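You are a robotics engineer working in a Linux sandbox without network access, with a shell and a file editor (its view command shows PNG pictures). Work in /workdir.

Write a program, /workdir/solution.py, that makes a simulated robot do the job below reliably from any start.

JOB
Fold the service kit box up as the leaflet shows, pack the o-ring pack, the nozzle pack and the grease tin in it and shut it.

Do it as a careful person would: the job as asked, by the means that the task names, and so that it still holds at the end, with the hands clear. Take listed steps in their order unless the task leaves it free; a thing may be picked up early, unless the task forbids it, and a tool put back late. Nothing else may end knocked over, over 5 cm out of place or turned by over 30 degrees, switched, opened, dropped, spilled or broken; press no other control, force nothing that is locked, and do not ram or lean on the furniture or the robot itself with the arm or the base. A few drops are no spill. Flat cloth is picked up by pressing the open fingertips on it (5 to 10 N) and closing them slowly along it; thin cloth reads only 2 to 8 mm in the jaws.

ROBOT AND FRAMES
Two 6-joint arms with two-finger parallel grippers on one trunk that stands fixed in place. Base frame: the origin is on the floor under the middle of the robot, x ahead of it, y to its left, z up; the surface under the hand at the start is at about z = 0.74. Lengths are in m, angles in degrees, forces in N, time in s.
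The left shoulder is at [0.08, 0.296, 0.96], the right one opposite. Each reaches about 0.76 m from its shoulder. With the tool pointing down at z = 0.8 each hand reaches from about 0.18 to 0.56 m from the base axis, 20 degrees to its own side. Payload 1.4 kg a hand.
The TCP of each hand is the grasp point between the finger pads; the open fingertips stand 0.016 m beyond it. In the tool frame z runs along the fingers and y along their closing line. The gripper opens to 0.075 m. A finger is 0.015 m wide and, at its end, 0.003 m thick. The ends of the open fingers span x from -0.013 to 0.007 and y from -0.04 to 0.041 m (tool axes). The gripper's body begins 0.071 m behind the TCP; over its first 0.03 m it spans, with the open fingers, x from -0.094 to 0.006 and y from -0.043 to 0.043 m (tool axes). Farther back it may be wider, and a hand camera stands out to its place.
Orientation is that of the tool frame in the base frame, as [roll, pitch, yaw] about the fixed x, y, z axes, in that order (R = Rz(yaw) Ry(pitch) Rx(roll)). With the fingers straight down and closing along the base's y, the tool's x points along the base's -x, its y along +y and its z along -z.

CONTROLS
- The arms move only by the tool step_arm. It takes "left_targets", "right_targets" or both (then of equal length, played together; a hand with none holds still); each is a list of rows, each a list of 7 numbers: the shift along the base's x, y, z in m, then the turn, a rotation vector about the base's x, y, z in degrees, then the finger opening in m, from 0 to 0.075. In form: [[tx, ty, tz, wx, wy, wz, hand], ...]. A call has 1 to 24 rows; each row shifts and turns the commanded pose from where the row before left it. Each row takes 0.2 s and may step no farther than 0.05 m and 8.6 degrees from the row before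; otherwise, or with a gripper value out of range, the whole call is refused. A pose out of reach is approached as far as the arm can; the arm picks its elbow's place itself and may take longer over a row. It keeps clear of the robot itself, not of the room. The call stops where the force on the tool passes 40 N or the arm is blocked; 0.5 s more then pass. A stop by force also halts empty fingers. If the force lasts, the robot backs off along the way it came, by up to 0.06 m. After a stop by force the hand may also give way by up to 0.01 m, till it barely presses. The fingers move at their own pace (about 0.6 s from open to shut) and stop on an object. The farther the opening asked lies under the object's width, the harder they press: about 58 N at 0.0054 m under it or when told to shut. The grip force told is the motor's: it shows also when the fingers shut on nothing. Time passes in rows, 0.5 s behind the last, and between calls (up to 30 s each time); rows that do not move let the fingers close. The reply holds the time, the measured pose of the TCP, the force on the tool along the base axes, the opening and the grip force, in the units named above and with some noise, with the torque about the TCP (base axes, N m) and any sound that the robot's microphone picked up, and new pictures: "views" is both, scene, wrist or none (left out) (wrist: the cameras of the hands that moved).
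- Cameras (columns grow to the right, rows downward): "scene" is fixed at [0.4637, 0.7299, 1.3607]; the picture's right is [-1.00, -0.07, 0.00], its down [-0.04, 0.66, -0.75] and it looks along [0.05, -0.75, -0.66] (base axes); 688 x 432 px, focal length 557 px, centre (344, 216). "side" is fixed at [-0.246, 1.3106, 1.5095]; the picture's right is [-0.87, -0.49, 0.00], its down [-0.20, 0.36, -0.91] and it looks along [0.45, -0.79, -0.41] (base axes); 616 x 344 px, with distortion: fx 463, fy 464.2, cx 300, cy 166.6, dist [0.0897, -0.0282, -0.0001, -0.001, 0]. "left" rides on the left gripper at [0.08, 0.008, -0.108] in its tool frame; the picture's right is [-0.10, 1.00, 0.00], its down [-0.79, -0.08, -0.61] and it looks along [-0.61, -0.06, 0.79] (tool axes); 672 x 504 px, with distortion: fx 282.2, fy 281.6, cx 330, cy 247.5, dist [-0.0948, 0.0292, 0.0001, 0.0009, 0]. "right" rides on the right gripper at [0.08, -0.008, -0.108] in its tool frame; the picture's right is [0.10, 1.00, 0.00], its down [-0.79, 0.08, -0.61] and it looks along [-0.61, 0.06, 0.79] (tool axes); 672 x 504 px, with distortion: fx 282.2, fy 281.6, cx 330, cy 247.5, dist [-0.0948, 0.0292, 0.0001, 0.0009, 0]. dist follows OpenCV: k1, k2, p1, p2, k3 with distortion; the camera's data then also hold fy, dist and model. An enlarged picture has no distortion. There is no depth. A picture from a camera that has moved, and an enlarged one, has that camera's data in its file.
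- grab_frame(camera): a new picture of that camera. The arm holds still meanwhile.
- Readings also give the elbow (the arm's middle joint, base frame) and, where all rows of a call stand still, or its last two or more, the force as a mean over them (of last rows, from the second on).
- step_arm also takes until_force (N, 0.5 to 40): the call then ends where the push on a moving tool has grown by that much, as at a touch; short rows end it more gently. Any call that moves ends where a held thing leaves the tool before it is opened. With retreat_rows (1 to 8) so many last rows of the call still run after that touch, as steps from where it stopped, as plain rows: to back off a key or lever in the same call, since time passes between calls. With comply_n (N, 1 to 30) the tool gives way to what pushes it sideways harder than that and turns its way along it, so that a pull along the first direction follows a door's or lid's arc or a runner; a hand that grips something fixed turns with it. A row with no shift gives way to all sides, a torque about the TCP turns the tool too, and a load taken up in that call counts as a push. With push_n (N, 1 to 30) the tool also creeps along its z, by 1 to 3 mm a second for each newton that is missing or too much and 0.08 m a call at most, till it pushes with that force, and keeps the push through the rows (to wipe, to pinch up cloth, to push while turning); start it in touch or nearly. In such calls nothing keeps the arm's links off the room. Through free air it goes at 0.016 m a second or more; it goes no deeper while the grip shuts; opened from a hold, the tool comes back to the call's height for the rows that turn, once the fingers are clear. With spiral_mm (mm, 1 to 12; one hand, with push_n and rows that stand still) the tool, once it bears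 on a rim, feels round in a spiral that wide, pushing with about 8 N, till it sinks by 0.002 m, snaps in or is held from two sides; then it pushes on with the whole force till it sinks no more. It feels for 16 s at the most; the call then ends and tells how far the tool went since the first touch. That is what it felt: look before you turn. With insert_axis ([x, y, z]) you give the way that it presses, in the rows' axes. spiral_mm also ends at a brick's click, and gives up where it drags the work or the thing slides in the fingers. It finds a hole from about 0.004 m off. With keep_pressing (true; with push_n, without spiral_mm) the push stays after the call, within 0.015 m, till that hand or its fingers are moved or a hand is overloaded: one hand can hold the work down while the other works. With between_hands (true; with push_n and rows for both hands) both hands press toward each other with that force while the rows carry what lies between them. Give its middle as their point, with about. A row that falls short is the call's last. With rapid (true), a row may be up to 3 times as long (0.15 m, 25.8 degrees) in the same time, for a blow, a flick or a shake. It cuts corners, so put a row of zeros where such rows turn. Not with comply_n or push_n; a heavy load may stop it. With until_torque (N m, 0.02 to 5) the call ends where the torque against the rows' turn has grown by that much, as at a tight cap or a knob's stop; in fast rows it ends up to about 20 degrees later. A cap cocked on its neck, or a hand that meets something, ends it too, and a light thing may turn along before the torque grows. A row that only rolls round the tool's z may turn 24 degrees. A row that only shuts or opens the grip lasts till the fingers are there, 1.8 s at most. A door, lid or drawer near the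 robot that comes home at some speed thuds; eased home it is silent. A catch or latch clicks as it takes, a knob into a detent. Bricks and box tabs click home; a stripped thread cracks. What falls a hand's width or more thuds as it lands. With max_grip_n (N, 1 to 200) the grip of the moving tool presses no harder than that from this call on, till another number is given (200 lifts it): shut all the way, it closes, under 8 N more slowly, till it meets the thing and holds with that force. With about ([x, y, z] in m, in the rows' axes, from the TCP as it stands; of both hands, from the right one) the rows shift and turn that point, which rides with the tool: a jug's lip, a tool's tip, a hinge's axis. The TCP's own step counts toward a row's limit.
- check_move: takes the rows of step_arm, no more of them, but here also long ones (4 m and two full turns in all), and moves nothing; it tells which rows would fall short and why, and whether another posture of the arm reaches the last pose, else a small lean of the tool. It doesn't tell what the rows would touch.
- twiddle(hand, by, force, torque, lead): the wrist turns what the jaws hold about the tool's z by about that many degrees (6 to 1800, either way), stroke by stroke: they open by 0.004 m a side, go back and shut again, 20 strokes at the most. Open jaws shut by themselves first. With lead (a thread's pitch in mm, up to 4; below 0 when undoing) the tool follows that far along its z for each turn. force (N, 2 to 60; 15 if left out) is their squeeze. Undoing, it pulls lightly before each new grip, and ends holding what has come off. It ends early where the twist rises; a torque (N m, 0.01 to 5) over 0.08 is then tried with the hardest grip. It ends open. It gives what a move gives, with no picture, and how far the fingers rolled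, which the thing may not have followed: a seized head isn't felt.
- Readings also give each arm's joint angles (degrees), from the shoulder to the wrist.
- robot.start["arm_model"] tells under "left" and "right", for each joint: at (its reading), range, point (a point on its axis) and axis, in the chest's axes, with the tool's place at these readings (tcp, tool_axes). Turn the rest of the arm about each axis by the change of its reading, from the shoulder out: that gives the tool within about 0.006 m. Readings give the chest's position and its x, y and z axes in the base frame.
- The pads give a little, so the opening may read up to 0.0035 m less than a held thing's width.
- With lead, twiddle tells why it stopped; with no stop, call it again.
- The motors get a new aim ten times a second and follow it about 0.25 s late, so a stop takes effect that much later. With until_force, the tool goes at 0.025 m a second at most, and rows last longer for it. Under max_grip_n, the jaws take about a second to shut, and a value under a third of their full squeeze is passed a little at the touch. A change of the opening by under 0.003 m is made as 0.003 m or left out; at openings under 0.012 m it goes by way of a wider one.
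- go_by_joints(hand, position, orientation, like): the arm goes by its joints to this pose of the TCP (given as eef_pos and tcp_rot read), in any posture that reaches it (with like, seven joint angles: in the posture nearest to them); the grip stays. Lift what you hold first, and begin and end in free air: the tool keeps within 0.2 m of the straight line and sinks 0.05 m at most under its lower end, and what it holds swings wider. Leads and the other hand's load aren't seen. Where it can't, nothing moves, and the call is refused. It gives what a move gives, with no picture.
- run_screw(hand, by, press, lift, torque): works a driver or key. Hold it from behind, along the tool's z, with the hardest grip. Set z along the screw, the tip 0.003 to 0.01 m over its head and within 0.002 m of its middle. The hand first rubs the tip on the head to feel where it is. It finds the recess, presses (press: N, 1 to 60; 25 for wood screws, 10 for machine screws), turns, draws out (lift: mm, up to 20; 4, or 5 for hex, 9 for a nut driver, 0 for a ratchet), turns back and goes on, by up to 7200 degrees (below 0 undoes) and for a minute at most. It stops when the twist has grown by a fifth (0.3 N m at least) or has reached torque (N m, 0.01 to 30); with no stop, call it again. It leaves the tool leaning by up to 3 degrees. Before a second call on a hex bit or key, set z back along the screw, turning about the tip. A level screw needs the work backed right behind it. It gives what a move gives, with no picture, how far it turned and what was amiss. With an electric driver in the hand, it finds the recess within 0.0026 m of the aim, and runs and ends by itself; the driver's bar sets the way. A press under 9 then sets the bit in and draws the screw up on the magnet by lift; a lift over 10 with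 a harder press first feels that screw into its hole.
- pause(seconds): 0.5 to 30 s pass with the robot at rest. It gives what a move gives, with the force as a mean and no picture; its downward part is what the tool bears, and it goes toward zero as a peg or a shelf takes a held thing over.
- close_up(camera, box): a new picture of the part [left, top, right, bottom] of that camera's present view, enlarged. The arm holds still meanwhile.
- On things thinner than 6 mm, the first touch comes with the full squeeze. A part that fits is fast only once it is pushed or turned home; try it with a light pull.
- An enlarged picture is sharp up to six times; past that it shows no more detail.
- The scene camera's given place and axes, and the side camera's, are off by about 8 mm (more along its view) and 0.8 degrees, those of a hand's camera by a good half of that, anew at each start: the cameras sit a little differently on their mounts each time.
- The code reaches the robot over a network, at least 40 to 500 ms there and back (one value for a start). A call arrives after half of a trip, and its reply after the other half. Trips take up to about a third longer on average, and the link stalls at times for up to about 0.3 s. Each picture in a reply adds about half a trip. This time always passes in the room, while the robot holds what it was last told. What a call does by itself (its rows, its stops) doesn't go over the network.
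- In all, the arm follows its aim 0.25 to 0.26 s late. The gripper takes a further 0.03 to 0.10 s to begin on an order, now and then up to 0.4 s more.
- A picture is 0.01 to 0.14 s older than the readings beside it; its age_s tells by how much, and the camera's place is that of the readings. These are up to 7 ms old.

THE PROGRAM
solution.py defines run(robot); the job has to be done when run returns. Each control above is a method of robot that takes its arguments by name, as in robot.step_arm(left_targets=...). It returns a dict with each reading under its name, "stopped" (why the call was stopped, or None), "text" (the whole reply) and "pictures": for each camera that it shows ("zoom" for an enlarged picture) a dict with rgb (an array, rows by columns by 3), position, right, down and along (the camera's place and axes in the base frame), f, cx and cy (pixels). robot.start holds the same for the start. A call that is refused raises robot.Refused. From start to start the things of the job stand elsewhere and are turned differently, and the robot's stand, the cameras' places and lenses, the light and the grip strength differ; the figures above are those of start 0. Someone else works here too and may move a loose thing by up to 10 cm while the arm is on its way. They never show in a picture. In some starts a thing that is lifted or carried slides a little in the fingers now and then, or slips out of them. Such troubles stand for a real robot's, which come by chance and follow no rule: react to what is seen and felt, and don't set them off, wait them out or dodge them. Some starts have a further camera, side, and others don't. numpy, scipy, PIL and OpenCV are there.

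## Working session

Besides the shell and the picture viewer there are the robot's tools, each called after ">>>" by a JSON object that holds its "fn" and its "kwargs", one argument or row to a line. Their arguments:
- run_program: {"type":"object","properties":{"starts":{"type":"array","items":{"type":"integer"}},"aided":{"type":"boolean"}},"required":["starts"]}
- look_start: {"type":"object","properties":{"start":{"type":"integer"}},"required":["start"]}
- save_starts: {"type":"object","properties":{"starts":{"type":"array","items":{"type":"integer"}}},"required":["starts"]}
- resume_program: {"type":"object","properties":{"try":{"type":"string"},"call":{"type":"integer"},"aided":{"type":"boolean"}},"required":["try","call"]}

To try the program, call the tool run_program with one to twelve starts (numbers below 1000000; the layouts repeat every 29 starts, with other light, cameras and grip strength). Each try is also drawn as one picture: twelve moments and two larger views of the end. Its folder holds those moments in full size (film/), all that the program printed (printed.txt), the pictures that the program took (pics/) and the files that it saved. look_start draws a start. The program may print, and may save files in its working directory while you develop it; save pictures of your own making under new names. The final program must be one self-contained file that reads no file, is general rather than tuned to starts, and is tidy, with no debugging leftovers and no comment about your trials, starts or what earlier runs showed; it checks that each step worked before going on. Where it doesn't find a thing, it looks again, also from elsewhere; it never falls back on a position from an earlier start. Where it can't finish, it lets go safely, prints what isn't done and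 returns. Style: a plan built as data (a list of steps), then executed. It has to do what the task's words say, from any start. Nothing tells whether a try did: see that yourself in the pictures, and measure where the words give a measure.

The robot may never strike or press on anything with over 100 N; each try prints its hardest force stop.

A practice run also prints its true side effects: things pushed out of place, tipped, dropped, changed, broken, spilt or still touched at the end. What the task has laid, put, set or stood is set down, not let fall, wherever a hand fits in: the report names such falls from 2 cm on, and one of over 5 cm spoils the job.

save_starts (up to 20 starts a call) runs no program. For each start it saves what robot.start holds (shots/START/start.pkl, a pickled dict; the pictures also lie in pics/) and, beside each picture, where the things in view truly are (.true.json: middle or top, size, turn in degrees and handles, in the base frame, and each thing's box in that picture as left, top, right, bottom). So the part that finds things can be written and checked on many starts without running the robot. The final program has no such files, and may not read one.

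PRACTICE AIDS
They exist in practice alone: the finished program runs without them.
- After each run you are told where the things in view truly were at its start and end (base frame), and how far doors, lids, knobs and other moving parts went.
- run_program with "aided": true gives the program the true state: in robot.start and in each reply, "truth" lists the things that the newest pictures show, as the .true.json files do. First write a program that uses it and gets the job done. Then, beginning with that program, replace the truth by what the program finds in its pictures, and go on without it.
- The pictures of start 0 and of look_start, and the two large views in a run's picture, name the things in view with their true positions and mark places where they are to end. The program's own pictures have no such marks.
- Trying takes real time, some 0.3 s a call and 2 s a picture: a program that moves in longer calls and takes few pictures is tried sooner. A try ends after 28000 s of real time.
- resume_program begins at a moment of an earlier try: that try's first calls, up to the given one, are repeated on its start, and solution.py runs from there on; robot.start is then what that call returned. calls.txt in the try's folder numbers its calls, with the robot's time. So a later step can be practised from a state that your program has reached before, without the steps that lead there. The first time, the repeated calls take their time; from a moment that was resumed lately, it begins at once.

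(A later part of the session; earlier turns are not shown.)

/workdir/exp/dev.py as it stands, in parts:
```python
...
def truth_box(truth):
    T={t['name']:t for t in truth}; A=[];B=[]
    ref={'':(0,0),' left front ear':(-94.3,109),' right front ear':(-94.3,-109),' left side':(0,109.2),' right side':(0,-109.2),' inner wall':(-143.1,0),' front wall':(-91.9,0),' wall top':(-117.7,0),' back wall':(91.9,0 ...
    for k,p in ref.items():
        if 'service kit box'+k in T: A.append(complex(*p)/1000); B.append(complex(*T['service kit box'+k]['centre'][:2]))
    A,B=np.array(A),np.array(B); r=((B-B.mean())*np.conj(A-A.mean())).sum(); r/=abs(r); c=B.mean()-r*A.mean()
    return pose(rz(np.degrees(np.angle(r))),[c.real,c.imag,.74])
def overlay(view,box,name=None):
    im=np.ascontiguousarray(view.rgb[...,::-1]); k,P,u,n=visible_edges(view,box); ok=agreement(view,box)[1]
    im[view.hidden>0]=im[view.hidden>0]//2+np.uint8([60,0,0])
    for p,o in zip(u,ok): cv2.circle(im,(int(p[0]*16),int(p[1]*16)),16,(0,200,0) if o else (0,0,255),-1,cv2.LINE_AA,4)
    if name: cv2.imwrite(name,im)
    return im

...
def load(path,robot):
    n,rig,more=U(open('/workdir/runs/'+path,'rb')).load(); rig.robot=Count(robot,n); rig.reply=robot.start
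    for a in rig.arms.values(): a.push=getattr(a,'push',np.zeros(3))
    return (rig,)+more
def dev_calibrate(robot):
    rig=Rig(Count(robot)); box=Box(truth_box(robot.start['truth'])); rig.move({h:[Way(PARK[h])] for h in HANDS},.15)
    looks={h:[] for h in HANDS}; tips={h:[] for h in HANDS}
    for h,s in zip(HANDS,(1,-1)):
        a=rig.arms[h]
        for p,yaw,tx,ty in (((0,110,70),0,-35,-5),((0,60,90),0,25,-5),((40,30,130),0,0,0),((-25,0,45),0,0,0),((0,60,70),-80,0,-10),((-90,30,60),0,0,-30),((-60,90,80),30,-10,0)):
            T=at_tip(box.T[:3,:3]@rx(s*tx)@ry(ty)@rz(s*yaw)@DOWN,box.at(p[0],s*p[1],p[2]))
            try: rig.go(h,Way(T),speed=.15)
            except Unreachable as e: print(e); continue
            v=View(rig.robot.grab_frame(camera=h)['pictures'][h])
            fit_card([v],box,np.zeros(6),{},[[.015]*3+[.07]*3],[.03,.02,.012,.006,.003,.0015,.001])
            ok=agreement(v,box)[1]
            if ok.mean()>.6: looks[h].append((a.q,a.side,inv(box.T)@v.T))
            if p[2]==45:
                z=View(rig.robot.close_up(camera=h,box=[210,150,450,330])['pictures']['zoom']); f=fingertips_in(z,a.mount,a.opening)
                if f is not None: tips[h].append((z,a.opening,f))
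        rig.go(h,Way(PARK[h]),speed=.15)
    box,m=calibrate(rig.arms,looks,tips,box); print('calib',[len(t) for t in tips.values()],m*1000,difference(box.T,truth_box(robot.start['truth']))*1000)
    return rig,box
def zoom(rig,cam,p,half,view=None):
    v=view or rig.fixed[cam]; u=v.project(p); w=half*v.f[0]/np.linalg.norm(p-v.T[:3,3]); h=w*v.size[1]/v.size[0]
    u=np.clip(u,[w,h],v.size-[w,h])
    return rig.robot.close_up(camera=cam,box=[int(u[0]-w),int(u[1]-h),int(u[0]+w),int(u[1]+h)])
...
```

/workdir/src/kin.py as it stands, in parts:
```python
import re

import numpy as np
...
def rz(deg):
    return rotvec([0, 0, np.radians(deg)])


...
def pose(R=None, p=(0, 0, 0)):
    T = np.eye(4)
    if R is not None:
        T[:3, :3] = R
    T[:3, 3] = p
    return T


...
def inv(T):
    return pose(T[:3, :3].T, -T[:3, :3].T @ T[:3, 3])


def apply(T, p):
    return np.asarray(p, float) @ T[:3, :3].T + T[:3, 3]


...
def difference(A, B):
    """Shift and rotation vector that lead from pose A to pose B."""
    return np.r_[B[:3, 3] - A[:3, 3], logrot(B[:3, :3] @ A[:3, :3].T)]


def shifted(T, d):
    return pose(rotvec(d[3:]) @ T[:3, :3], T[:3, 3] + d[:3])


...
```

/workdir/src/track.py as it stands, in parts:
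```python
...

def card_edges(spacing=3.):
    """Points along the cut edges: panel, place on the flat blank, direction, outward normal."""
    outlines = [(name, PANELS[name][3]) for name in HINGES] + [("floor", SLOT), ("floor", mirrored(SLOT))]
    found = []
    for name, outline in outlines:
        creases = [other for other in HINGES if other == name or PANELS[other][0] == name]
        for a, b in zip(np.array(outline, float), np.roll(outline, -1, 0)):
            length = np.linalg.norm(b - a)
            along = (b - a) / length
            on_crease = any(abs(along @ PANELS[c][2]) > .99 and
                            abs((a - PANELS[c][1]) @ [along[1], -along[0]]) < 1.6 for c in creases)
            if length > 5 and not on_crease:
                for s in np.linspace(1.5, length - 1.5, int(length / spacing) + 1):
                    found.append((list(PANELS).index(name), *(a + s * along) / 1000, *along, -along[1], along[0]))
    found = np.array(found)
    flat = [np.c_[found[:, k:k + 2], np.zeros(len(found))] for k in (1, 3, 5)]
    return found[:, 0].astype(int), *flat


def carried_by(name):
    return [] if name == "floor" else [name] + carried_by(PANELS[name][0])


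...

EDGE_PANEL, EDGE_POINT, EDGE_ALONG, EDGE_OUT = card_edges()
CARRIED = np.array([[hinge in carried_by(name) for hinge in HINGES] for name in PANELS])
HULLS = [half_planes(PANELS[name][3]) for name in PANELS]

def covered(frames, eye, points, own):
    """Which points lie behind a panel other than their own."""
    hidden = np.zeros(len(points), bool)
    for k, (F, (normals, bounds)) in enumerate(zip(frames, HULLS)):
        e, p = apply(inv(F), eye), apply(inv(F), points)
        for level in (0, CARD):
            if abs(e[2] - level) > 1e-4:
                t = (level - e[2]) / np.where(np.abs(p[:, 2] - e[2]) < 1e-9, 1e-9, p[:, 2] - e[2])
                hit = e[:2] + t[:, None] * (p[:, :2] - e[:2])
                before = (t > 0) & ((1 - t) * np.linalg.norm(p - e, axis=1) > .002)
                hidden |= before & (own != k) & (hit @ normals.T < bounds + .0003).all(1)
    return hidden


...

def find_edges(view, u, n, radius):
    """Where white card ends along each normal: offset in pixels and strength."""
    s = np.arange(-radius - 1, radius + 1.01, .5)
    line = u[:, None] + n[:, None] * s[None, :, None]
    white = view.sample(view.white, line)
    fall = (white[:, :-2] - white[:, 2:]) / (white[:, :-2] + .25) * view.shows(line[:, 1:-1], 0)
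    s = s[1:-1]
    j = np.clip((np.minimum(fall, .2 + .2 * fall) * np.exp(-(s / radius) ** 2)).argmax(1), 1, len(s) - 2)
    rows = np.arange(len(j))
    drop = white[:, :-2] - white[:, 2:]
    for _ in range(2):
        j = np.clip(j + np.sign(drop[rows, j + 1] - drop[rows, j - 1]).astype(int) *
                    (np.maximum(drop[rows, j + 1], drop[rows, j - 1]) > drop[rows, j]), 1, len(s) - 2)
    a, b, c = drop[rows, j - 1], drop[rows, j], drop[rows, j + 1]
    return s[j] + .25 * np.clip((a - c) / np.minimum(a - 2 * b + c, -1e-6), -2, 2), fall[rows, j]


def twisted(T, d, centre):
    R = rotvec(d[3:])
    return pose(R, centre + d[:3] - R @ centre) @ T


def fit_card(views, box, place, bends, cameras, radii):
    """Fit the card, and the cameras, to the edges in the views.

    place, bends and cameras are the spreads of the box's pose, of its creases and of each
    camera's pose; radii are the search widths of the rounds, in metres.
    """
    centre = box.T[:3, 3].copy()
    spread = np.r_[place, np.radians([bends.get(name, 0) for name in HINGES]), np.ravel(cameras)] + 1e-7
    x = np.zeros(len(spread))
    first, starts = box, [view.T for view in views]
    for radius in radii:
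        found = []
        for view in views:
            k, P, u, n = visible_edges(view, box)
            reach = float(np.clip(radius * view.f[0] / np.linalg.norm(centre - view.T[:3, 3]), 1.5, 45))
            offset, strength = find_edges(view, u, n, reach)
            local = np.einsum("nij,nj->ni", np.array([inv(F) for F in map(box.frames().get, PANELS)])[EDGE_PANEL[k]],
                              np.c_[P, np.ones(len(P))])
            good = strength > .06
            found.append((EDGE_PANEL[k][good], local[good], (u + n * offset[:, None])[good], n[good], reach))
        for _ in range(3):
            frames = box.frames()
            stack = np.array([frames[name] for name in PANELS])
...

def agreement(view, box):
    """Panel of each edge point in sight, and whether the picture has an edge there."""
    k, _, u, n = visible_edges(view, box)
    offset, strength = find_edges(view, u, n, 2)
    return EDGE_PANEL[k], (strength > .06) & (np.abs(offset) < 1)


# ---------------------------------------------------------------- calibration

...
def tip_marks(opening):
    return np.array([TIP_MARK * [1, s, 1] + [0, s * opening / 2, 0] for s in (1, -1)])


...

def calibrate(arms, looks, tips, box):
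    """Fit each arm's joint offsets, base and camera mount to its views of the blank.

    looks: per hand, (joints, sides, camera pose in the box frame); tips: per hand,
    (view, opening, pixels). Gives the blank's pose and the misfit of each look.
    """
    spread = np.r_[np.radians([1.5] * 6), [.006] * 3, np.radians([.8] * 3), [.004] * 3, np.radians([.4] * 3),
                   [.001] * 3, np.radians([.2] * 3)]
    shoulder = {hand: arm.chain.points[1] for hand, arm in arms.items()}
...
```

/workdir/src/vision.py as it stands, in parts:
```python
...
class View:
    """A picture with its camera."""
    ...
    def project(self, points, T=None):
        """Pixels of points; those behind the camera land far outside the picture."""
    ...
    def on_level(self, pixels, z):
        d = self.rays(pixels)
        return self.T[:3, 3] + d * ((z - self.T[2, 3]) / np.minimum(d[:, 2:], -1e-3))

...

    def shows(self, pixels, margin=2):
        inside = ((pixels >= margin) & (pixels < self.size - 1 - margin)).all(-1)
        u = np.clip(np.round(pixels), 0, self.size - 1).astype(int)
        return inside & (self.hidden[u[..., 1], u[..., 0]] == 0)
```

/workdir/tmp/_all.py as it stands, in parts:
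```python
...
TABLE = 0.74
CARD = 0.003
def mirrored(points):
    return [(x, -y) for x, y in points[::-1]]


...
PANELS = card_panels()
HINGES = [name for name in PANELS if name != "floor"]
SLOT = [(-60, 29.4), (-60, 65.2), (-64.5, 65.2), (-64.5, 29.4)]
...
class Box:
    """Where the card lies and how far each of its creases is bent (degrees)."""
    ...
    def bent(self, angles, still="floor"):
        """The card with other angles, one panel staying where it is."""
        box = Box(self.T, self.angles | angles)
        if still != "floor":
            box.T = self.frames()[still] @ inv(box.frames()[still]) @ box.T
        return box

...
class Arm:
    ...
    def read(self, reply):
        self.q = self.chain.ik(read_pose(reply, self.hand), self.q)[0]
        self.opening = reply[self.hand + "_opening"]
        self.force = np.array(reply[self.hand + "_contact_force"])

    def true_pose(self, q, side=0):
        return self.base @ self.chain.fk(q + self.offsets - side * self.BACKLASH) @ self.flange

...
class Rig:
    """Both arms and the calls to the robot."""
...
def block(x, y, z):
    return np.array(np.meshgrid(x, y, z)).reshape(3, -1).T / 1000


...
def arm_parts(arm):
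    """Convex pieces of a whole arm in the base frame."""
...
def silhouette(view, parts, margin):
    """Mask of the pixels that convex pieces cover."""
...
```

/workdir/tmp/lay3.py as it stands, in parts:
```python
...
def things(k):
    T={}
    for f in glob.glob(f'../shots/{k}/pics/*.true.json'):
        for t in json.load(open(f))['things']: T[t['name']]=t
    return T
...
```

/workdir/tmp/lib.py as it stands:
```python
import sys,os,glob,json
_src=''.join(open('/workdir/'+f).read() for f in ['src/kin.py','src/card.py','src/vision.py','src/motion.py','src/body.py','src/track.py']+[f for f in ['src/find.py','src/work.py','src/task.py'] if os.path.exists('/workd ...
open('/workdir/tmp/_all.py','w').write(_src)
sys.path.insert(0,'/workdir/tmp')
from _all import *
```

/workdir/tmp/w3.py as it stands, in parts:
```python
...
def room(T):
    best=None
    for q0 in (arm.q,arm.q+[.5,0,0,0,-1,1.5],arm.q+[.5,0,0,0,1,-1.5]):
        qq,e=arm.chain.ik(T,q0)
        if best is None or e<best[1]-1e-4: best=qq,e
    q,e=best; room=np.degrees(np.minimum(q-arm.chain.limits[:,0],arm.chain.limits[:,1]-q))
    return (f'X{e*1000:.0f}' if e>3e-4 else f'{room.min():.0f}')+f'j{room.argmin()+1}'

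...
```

View /workdir/tmp/a.png

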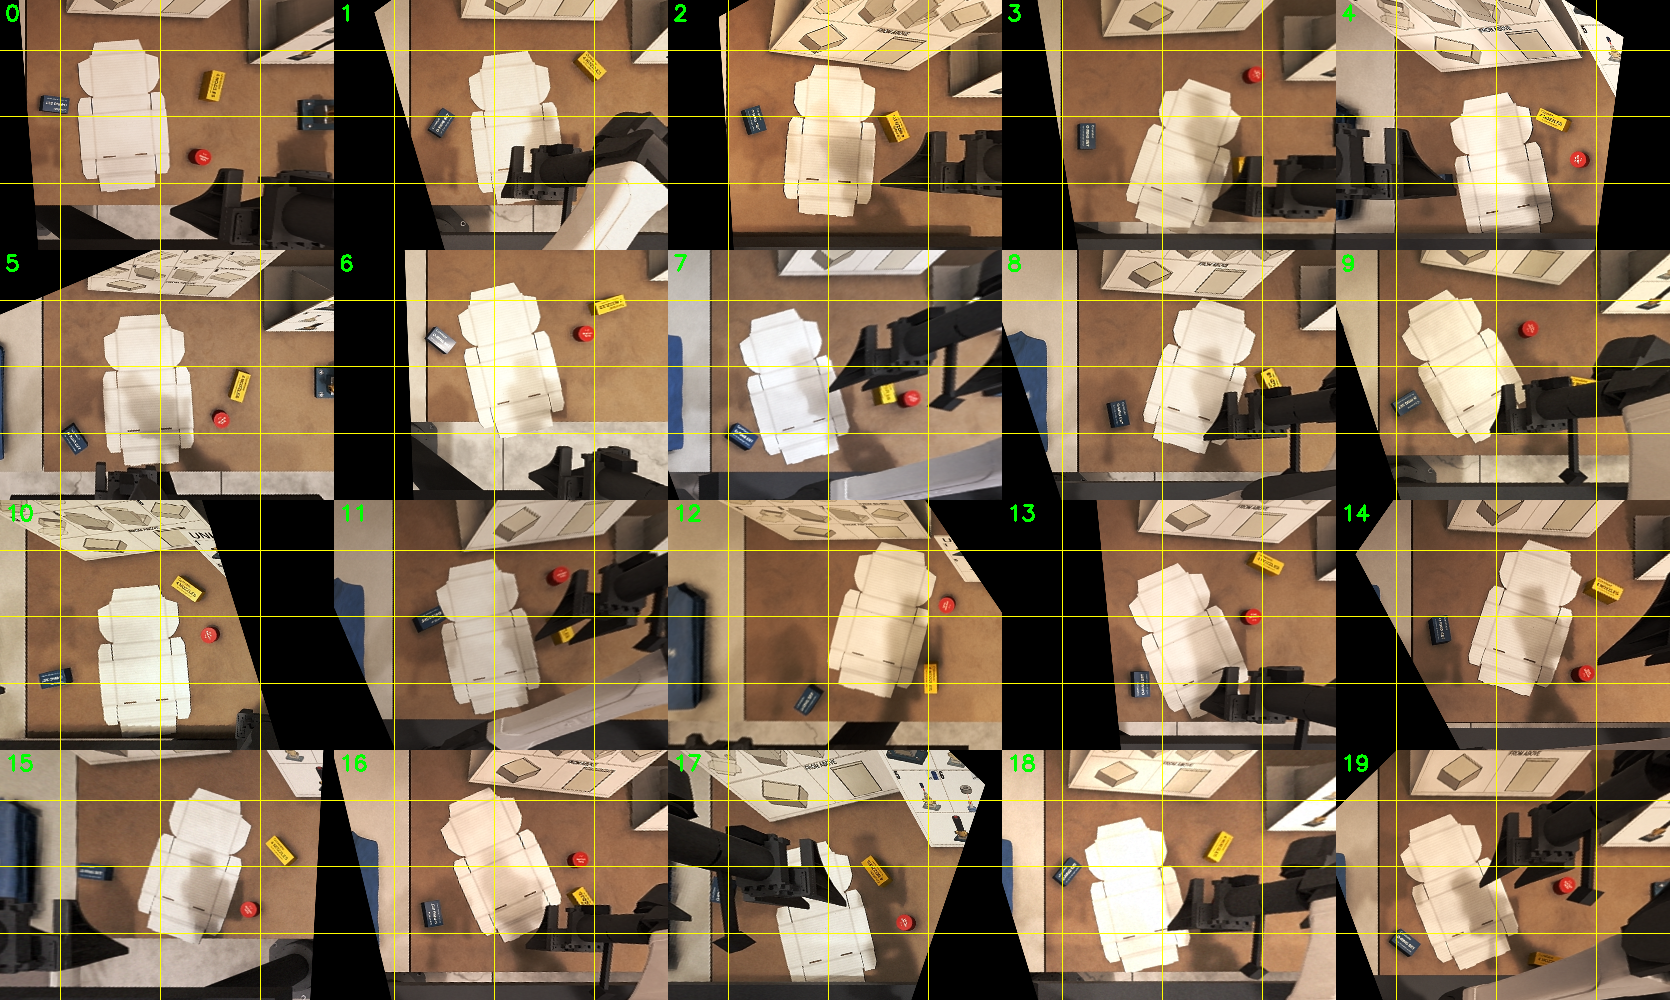

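```bash
cd /workdir; python3 - <<'E'
s=open('src/track.py').read()
i=s.index('def card_edges('); j=s.index('def carried_by(')
s=s[:i]+'''def card_edges(spacing=3.):
    """Points along the panels' edges: panel, panel beyond its crease (or -1), crease, place on
    the flat blank, direction and outward normal."""
    names = list(PANELS)
    outlines = [(name, PANELS[name][3]) for name in HINGES] + [("floor", SLOT), ("floor", mirrored(SLOT))]
    found = []
    for name, outline in outlines:
        creases = [other for other in HINGES if other == name or PANELS[other][0] == name]
        for a, b in zip(np.array(outline, float), np.roll(outline, -1, 0)):
            length = np.linalg.norm(b - a)
            along = (b - a) / length
            on = [c for c in creases if abs(along @ PANELS[c][2]) > .99 and
                  abs((a - PANELS[c][1]) @ [along[1], -along[0]]) < 1.6]
            beyond = names.index(PANELS[name][0] if on[0] == name else on[0]) if on else -1
            for s in np.linspace(1.5, length - 1.5, int(length / spacing) + 1) if length > 5 else ():
                found.append((names.index(name), beyond, HINGES.index(on[0]) if on else 0,
                              *(a + s * along) / 1000, *along, -along[1], along[0]))
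    found = np.array(found)
    return *found[:, :3].T.astype(int), *[np.c_[found[:, k:k + 2], np.zeros(len(found))] for k in (3, 5, 7)]


'''+s[j:]
s=s.replace("EDGE_PANEL, EDGE_POINT,","EDGE_PANEL, EDGE_BEYOND, EDGE_CREASE, EDGE_POINT,")
i=s.index('def covered('); j=s.index('def find_edges(')
s=s[:i]+'''def in_line(frames, eye, points, own):
    """Which points have a panel other than their own before them, and which behind them."""
    before, behind = np.zeros((2, len(points)), bool)
    distance = np.linalg.norm(points - eye, axis=1)
    for k, (F, (normals, bounds)) in enumerate(zip(frames, HULLS)):
        e, p = apply(inv(F), eye), apply(inv(F), points)
        for level in (0, CARD):
            t = (level - e[2]) / np.where(np.abs(p[:, 2] - e[2]) < 1e-9, 1e-9, p[:, 2] - e[2])
            hit = (t > 0) & (own != k) & ((e[:2] + t[:, None] * (p[:, :2] - e[:2])) @ normals.T < bounds + .0003).all(1)
            before |= hit & ((1 - t) * distance > .002)
            behind |= hit & ((t - 1) * distance > .005)
    return before, behind


def visible_edges(view, box, among=True):
    """Edge points where the camera sees white card end: index, place, pixel, outward normal there.

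    These are cut edges whose dark face shows, and cuts and folds that stand against the room.
    """
    frames = np.array([F for F in map(box.frames().get, PANELS)])
    eye = view.T[:3, 3]
    inner = np.array([apply(inv(F), eye)[2] > CARD / 2 for F in frames])
    folded = np.array([box.angles[name] > 40 for name in HINGES])
    k = np.flatnonzero(among & ((EDGE_BEYOND < 0) | folded[EDGE_CREASE] & ~inner[EDGE_PANEL] & inner[EDGE_BEYOND]))
    panel = EDGE_PANEL[k]
    P, along, out = (np.einsum("nij,nj->ni", frames[panel, :3, :3], v) for v in (
        EDGE_POINT[k] + np.outer(inner[panel], [0, 0, CARD]), EDGE_ALONG[k], EDGE_OUT[k]))
    P += frames[panel, :3, 3]
    u = view.project(P)
    t = view.project(P + 1e-4 * along) - u
    n = np.c_[-t[:, 1], t[:, 0]] / (np.linalg.norm(t, axis=1, keepdims=True) + 1e-12)
    across = ((view.project(P + 1e-4 * out) - u) * n).sum(1)
    n *= np.sign(across)[:, None]
    depth = np.maximum((P - eye) @ view.T[:3, 2], 1e-3)
    slant = np.abs(across) * 1e4 * depth / view.f[0]
    dark = (EDGE_BEYOND[k] < 0) & (((eye - P) * out).sum(1) * CARD * view.f[0] / depth ** 2 > .8)
    before, behind = in_line(frames, eye, P, panel)
    good = view.shows(u) & (depth > .03) & (slant > .12) & ~before & (dark | ~behind)
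    return k[good], P[good], u[good], n[good]


'''+s[j:]
s=s.replace("def fit_card(views, box, place, bends, cameras, radii):","def fit_card(views, box, place, bends, cameras, radii, among=True):").replace("            k, P, u, n = visible_edges(view, box)\n","            k, P, u, n = visible_edges(view, box, among)\n")
i=s.index('def agreement('); j=s.index('# ---------------------------------------------------------------- calibration')
s=s[:i]+'''def agreement(views, box, among=True, within=.0015):
    """For each edge point in sight, whether the picture has an edge there."""
    found = []
    for view in views:
        _, _, u, n = visible_edges(view, box, among)
        reach = max(within * view.f[0] / np.linalg.norm(box.T[:3, 3] - view.T[:3, 3]), 1)
        offset, strength = find_edges(view, u, n, 1.5 * reach)
        found.append((strength > .06) & (np.abs(offset) < reach))
    return np.concatenate(found)


def share(hits):
    return hits.sum() / (len(hits) + 4)


def edges_carried_by(creases):
    """Which edge points move with any of these creases."""
    return CARRIED[:, [HINGES.index(name) for name in creases]].any(1)[EDGE_PANEL]


def scan_crease(views, box, crease, angles, among=True):
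    """The card with a crease at that of the angles which the pictures bear out best."""
    among = edges_carried_by([crease]) & among

    def score(angle):
        hits = agreement(views, box.bent({crease: angle}), among, .0025)
        return 2 * hits.sum() - len(hits) - .05 * abs(angle - box.angles[crease])

    return box.bent({crease: max(angles, key=score)})


def search_card(views, box, reach, turn, among=True, cell=.004):
    """The card, shifted by up to reach and turned by up to turn to where its outline stands out best."""
    n, m = int(reach / cell), int(.32 / cell)
    turns = np.arange(-turn, turn + .1, 2)
    grid = np.arange(-n - m, n + m + 1) * cell
    centre = box.T[:3, 3]
    total = np.zeros((len(turns), 2 * n + 1, 2 * n + 1), np.float32)
    for view in views:
        whole = copy.copy(view)
        whole.shows = lambda pixels: np.ones(len(pixels), bool)
        _, P, u, normal = (v[::4] for v in visible_edges(whole, box, among))
        light = np.where(view.hidden, np.nan, np.log(view.white + .1)).astype(np.float32)
        step = normal * .005 * view.f[0] / np.linalg.norm(P - view.T[:3, 3], axis=1, keepdims=True)
        levels = np.round((P[:, 2] - TABLE - CARD) / .015) * .015 + TABLE + CARD
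        for z in np.unique(levels):
            image = view.from_above(light, centre[0] + grid, centre[1] + grid, z)
            here = (levels == z) & (np.abs(u - view.c) < 1.6 * view.f).all(1)
            if here.any():
                pairs = np.stack([view.on_level(u[here] + s * step[here], z) - centre for s in (-1, 1)], 1)
                for sheet, angle in zip(total, turns):
                    for (i, j), (k, l) in np.clip(np.round((pairs @ rz(angle).T)[..., :2] / cell).astype(int) + m, 0, 2 * m):
                        fall = image[i:i + 2 * n + 1, j:j + 2 * n + 1] - image[k:k + 2 * n + 1, l:l + 2 * n + 1]
                        sheet += np.where(np.isnan(fall), 0, np.clip(fall, -.4, .4) - .1)
    a, i, j = np.unravel_index(total.argmax(), total.shape)
    return Box(twisted(box.T, np.array([(i - n) * cell, (j - n) * cell, 0, 0, 0, np.radians(turns[a])]), centre), box.angles)


'''+s[j:]
i=s.index('def calibrate(')
s=s[:i]+'''def calibrate(arms, looks, tips, places):
    """Fit each arm's joint offsets, base and camera mount to its views of the blank.

    looks: per hand, (joints, sides, number of the blank's place, camera pose in the box frame);
    tips: per hand, (view, opening, pixels). Gives the blank's places and the misfit of each look.
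    """
    spread = np.r_[np.radians([1.5] * 6), [.006] * 3, np.radians([.8] * 3), [.004] * 3, np.radians([.4] * 3),
                   [.001] * 3, np.radians([.2] * 3)]
    shoulder = {hand: arm.chain.points[1] for hand, arm in arms.items()}
    first = 3 * len(places)

    def misfits(x):
        moved = [twisted(T, np.array([dx, dy, 0, 0, 0, turn]) * .05, T[:3, 3])
                 for T, (dx, dy, turn) in zip(places, x[:first].reshape(-1, 3) * [1, 1, 4])]
        seen, pixels = [], []
        for (hand, arm), p in zip(arms.items(), x[first:].reshape(len(arms), -1) * spread):
            arm.offsets = p[:6]
            arm.base = twisted(np.eye(4), p[6:12], shoulder[hand])
            arm.mount = arm.told_mount @ shifted(np.eye(4), p[12:18])
            arm.flange = shifted(np.eye(4), p[18:])
            for q, side, place, camera in looks[hand]:
                d = difference(arm.true_pose(q, side), moved[place] @ camera @ inv(arm.mount))
                seen.append(d / np.repeat([.0005, .002], 3) / max(np.linalg.norm(camera[:3, 3]) / .25, 1) ** 2)
            for view, opening, found in tips[hand]:
                pixels.append((view.project(tip_marks(opening), arm.mount) - found).ravel() / (view.f[0] * .001))
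        return moved, np.array(seen), np.ravel(pixels)

    def residuals(x, soft):
        _, seen, pixels = misfits(x)
        return np.r_[(seen / (1 + (seen / soft) ** 2) ** .25).ravel(), pixels, x]

    x = np.zeros(first + len(arms) * len(spread))
    for soft in (30, 3):
        x = least_squares(residuals, x, x_scale="jac", max_nfev=6, args=(soft,)).x
    moved, seen, _ = misfits(x)
    return moved, np.linalg.norm(seen[:, :3], axis=1) * .0005
'''
open('src/track.py','w').write(s)
s=open('src/kin.py').read().replace("import re\n","import copy\nimport re\n",1); open('src/kin.py','w').write(s)
s=open('src/vision.py').read()
s=s.replace('''    def shows(''','''    def from_above(self, image, xs, ys, z):
        """An image of this view laid on a level grid; what is out of sight is not a number."""
        u = self.project(np.stack(np.broadcast_arrays(xs[:, None], ys[None, :], z), -1)).astype(np.float32)
        return cv2.remap(image, u[..., 0], u[..., 1], cv2.INTER_LINEAR, borderValue=np.nan)

    def shows(''')
open('src/vision.py','w').write(s)
s=open('exp/dev.py').read().replace("ok=agreement(view,box)[1]","ok=agreement([view],box)")
i=s.index('def dev_calibrate'); j=s.index('def zoom(')
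s=s[:i]+s[j:]
open('exp/dev.py','w').write(s)
E
cat > tmp/v1.py <<'E'
from lib import *
from lay3 import things
import time
BOARD=block((-150,145),(-450,450),(780,830))
for k in range(20):
    s=pickle.load(open(f'../shots/{k}/start.pkl','rb')); T=things(k); tb=Box(truth_box(list(T.values())))
    rig=Rig(type('R',(),dict(start=s))); parts=sum([arm_parts(a) for a in rig.arms.values()],[])+[BOARD]
    out=f'{k}'
    for name,p in s['pictures'].items():
        v=View(p); v.hidden=silhouette(v,parts,6); t=time.time()
        b=search_card([v],Box(pose(None,(.39,0,.74))),.22,44); t=time.time()-t
        d=difference(tb.T,b.T)
        fit_card([v],b,np.zeros(6),{},[[.015]*3+[.05]*3],[.015,.01,.006,.003,.002]); h=agreement([v],b)
        out+=f' | {name} {d[0]*1000:.0f},{d[1]*1000:.0f},{np.degrees(d[5]):.0f} {share(h):.2f}/{len(h)}'
    print(out,f'{t:.1f}s')
E
cd tmp; python3 v1.py
```

```text
0 | scene 11,3,-0 0.99/677 | right 19,7,-4 0.99/368 | left -9,7,2 0.98/562 | side 23,-1,-0 0.92/599 0.2s
1 | scene 7,15,1 0.99/498 | right -25,-5,5 0.99/610 | left 3,-9,3 0.99/547 | side -1,3,1 0.96/600 0.2s
2 | scene -14,1,-2 0.99/677 | right -10,13,2 0.99/595 | left 2,-7,0 0.99/542 | side -6,-3,0 0.97/475 0.2s
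3 | scene -1,10,1 0.94/651 | right -9,6,-3 0.99/520 | left -13,10,-1 0.98/599 | side 15,6,-1 0.93/607 0.2s
4 | scene -7,1,1 0.99/560 | right -11,9,1 0.99/522 | left -19,21,1 0.99/502 | side 5,-27,1 0.88/601 0.2s
5 | scene -2,-9,0 0.99/638 | right -10,15,2 0.99/579 | left 6,3,0 0.99/564 | side -2,-5,0 0.98/600 0.2s
6 | scene -3,8,-1 0.94/677 | right -7,-20,-1 0.99/594 | left -3,-20,1 0.99/536 | side 1,-20,1 0.90/593 0.2s
7 | scene 8,-3,0 0.96/616 | right 8,-15,-2 0.99/603 | left -20,-7,-4 0.99/561 | side -8,9,0 0.92/600 0.2s
8 | scene 2,-25,-1 0.99/549 | right -2,-5,-1 0.99/562 | left -6,-29,-3 0.99/542 | side -2,-9,-1 0.93/596 0.2s
9 | scene -8,2,1 0.99/542 | right 36,54,1 0.46/453 | left -8,-22,-5 0.99/558 | side -0,-34,1 0.91/597 0.2s
10 | scene 3,-10,-1 0.99/675 | right -69,14,1 0.71/218 | left 3,6,1 0.99/418 | side -5,-10,1 0.86/442 0.2s
11 | scene -6,17,0 0.96/616 | right -18,13,4 0.99/462 | left 10,-7,4 0.99/526 | side 6,13,0 0.98/599 0.2s
12 | scene -1,-4,1 0.99/677 | right -21,-4,3 0.99/582 | left 11,16,1 0.99/509 | side 7,0,-1 0.96/602 0.2s
13 | scene -4,10,1 0.99/540 | right 20,14,-1 0.99/569 | left -12,6,-1 0.99/568 | side 4,10,-1 0.94/583 0.2s
14 | scene 3,-23,-2 0.99/660 | right 7,1,-0 0.99/558 | left -5,17,2 0.99/535 | side -21,-23,-0 0.96/603 0.2s
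15 | scene 4,20,0 0.97/667 | right -20,-4,2 0.97/572 | left 8,-8,2 0.99/517 | side -8,4,0 0.98/606 0.2s
16 | scene -18,3,-2 0.99/569 | right 14,-9,-2 0.99/526 | left 2,-1,2 0.99/538 | side 6,3,0 0.96/607 0.2s
17 | scene -7,8,0 0.99/405 | right 9,16,-4 0.98/372 | left -11,4,0 0.99/476 | side 9,-8,0 0.91/591 0.2s
18 | scene -3,-18,-1 0.97/582 | right 21,18,-1 0.99/534 | left 17,-10,3 0.99/572 | side 1,-22,-1 0.95/600 0.2s
19 | scene 1,-9,0 0.99/617 | right -7,-13,0 0.99/598 | left 1,-13,0 0.99/498 | side -3,-5,0 0.96/575 0.2s
```

```bash
cd /workdir; ls; wc -l src/*.py exp/dev.py; cat build.sh; cat src/kin.py src/card.py
```

```text
__pycache__
build.sh
exp
pics
runs
shots
solution.py
src
start0
tmp
   49 src/body.py
   77 src/card.py
  125 src/kin.py
  211 src/motion.py
  277 src/track.py
   51 src/vision.py
  382 src/work.py
  117 exp/dev.py
 1289 total
#!/bin/bash
cd /workdir; cat src/kin.py src/card.py src/vision.py src/motion.py src/body.py src/track.py $(ls src/find.py src/work.py src/task.py 2>/dev/null) "$@" > solution.py; python3 -m py_compile solution.py
import copy
import re

import numpy as np
import cv2
from scipy.ndimage import map_coordinates
from scipy.optimize import least_squares
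from scipy.spatial.transform import Rotation

HANDS = ("left", "right")
SIGN = {"left": 1, "right": -1}
OTHER = {"left": "right", "right": "left"}


def rotvec(v):
    return cv2.Rodrigues(np.asarray(v, float))[0]


def logrot(R):
    return Rotation.from_matrix(R).as_rotvec()


def rx(deg):
    return rotvec([np.radians(deg), 0, 0])


def ry(deg):
    return rotvec([0, np.radians(deg), 0])


def rz(deg):
    return rotvec([0, 0, np.radians(deg)])


def cosd(deg):
    return np.cos(np.radians(deg))


def sind(deg):
    return np.sin(np.radians(deg))


def pose(R=None, p=(0, 0, 0)):
    T = np.eye(4)
    if R is not None:
        T[:3, :3] = R
    T[:3, 3] = p
    return T


def yaw_of(T):
    return np.degrees(np.arctan2(T[1, 0], T[0, 0]))


def inv(T):
    return pose(T[:3, :3].T, -T[:3, :3].T @ T[:3, 3])


def apply(T, p):
    return np.asarray(p, float) @ T[:3, :3].T + T[:3, 3]


def turn_about(point, axis, rad):
    R = rotvec(np.asarray(axis, float) * rad)
    return pose(R, point - R @ point)


def unit(v):
    v = np.asarray(v, float)
    return v / np.linalg.norm(v)


def difference(A, B):
    """Shift and rotation vector that lead from pose A to pose B."""
    return np.r_[B[:3, 3] - A[:3, 3], logrot(B[:3, :3] @ A[:3, :3].T)]


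def shifted(T, d):
    return pose(rotvec(d[3:]) @ T[:3, :3], T[:3, 3] + d[:3])


class Chain:
    """Kinematics of one arm, from the model that the robot reports."""

    REAL = [0, 1, 3, 4, 5, 6]

    def __init__(self, start, hand):
        m = start["arm_model"][hand]
        chest = pose(np.array(start["chest axes"]).T, start["chest position"])
        self.q0 = np.radians(np.array(m["at"])[self.REAL])
        self.limits = np.radians(np.array(m["range"])[self.REAL])
        self.points = apply(chest, np.array(m["point"])[self.REAL])
        self.axes = np.array([unit(chest[:3, :3] @ m["axis"][i]) for i in self.REAL])
        tool = Rotation.from_matrix(np.array(m["tool_axes"]).T).as_matrix()
        self.tool = chest @ pose(tool, m["tcp"])

    def frames(self, q):
        T, points, axes = np.eye(4), [], []
        for point, axis, dq in zip(self.points, self.axes, q - self.q0):
            points.append(apply(T, point))
            axes.append(T[:3, :3] @ axis)
            T = T @ turn_about(point, axis, dq)
        return T @ self.tool, np.array(points), np.array(axes)

    def fk(self, q):
        return self.frames(q)[0]

    def jacobian(self, q):
        T, points, axes = self.frames(q)
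        return T, np.vstack([np.cross(axes, T[:3, 3] - points).T, axes.T])

    def ik(self, goal, q):
        """Joint angles for a pose, and the error that is left (m, with 0.2 m a radian)."""
        weight = np.array([1, 1, 1, .2, .2, .2])
        q = np.array(q, float)
        for _ in range(60):
            T, J = self.jacobian(q)
            e = difference(T, goal) * weight
            if np.linalg.norm(e) < 1e-5:
                break
            J = J * weight[:, None]
            dq = np.linalg.solve(J.T @ J + 1e-5 * np.eye(6), J.T @ e)
            dq *= min(1, .3 / max(np.abs(dq).max(), 1e-9))
            q = np.clip(q + dq, self.limits[:, 0], self.limits[:, 1])
        return q, float(np.linalg.norm(e))


# ---------------------------------------------------------------- the card
# Box frame: origin on the table under the middle of the floor, x from the front wall to the
# lid, y to the left, z up. Outlines are those of the flat blank, in mm.

TABLE = 0.74
CARD = 0.003


def mirrored(points):
    return [(x, -y) for x, y in points[::-1]]


def both_halves(points):
    return points + mirrored(points)


def card_panels():
    """name: (parent, a point of the hinge, hinge axis, outline clockwise from above)."""
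    panels = {
        "floor": (None, None, None, both_halves([(-69.1, 86.5), (69.1, 86.5)])),
        "front wall": ("floor", (-69.1, 0), (0, 1), both_halves([(-114.8, 87.9), (-69.1, 87.9)])),
        "wall top": ("front wall", (-114, 0), (0, 1), both_halves([(-120.9, 83.9), (-114, 83.9)])),
        "inner wall": ("wall top", (-120.9, 0), (0, 1), both_halves(
            [(-163.8, 31.3), (-166.8, 32.8), (-166.8, 63.7), (-163.8, 65.2), (-163.8, 80.9), (-120.9, 83.9)])),
        "back wall": ("floor", (69.1, 0), (0, -1), both_halves([(69.1, 86.7), (114.9, 86.7)])),
        "lid": ("back wall", (114, 0), (0, -1), both_halves([(114, 83), (243.6, 83)])),
        "tuck": ("lid", (242.6, 0), (0, -1), both_halves([(242.6, 77.9), (280.4, 65.8)])),
    }
    for hand, s in zip(HANDS, (1, -1)):
        for name, parent, point, axis, outline in (
                ("side", "floor", (0, 86.5), (s, 0), [(-66.3, 86.5), (-66.3, 131.8), (66.3, 131.8), (66.3, 86.5)]),
                ("front ear", hand + " side", (-65.7, 110), (0, 1),
                 [(-65.7, 89.8), (-124.3, 89.8), (-124.3, 119.7), (-104.1, 129.8), (-65.7, 129.8)]),
                ("back ear", hand + " side", (65.7, 110), (0, -1),
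                 [(65.7, 129.8), (98.7, 129.9), (119.1, 119.8), (119.1, 89.8), (65.7, 89.8)]),
                ("wing", "lid", (178, 82), (s, 0),
                 [(121, 82), (122.4, 89.8), (129.8, 99.9), (144.2, 110.4), (161.7, 119.4), (222.5, 119.4), (237, 82)])):
            panels[f"{hand} {name}"] = (parent, (point[0], s * point[1]), axis, outline if s > 0 else mirrored(outline))
    return panels


PANELS = card_panels()
HINGES = [name for name in PANELS if name != "floor"]
SLOT = [(-60, 29.4), (-60, 65.2), (-64.5, 65.2), (-64.5, 29.4)]


def hinge_line(name):
    _, point, axis, _ = PANELS[name]
    return np.array([point[0] / 1000, point[1] / 1000, CARD / 2]), np.array([axis[0], axis[1], 0.])


class Box:
    """Where the card lies and how far each of its creases is bent (degrees)."""

    def __init__(self, T, angles=None):
        self.T = T
        self.angles = dict.fromkeys(HINGES, 0.) | (angles or {})

    def bent(self, angles, still="floor"):
        """The card with other angles, one panel staying where it is."""
        box = Box(self.T, self.angles | angles)
        if still != "floor":
            box.T = self.frames()[still] @ inv(box.frames()[still]) @ box.T
        return box

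    def frames(self):
        """For each panel, the pose that takes points of the flat blank to the base frame."""
        F = {"floor": self.T}
        for name in HINGES:
            F[name] = F[PANELS[name][0]] @ turn_about(*hinge_line(name), np.radians(self.angles[name]))
        return F

    def at(self, x, y, z, panel="floor"):
        """A point given in mm on the flat blank, carried along by a panel."""
        return apply(self.T if panel == "floor" else self.frames()[panel], np.array([x, y, z]) / 1000)
```

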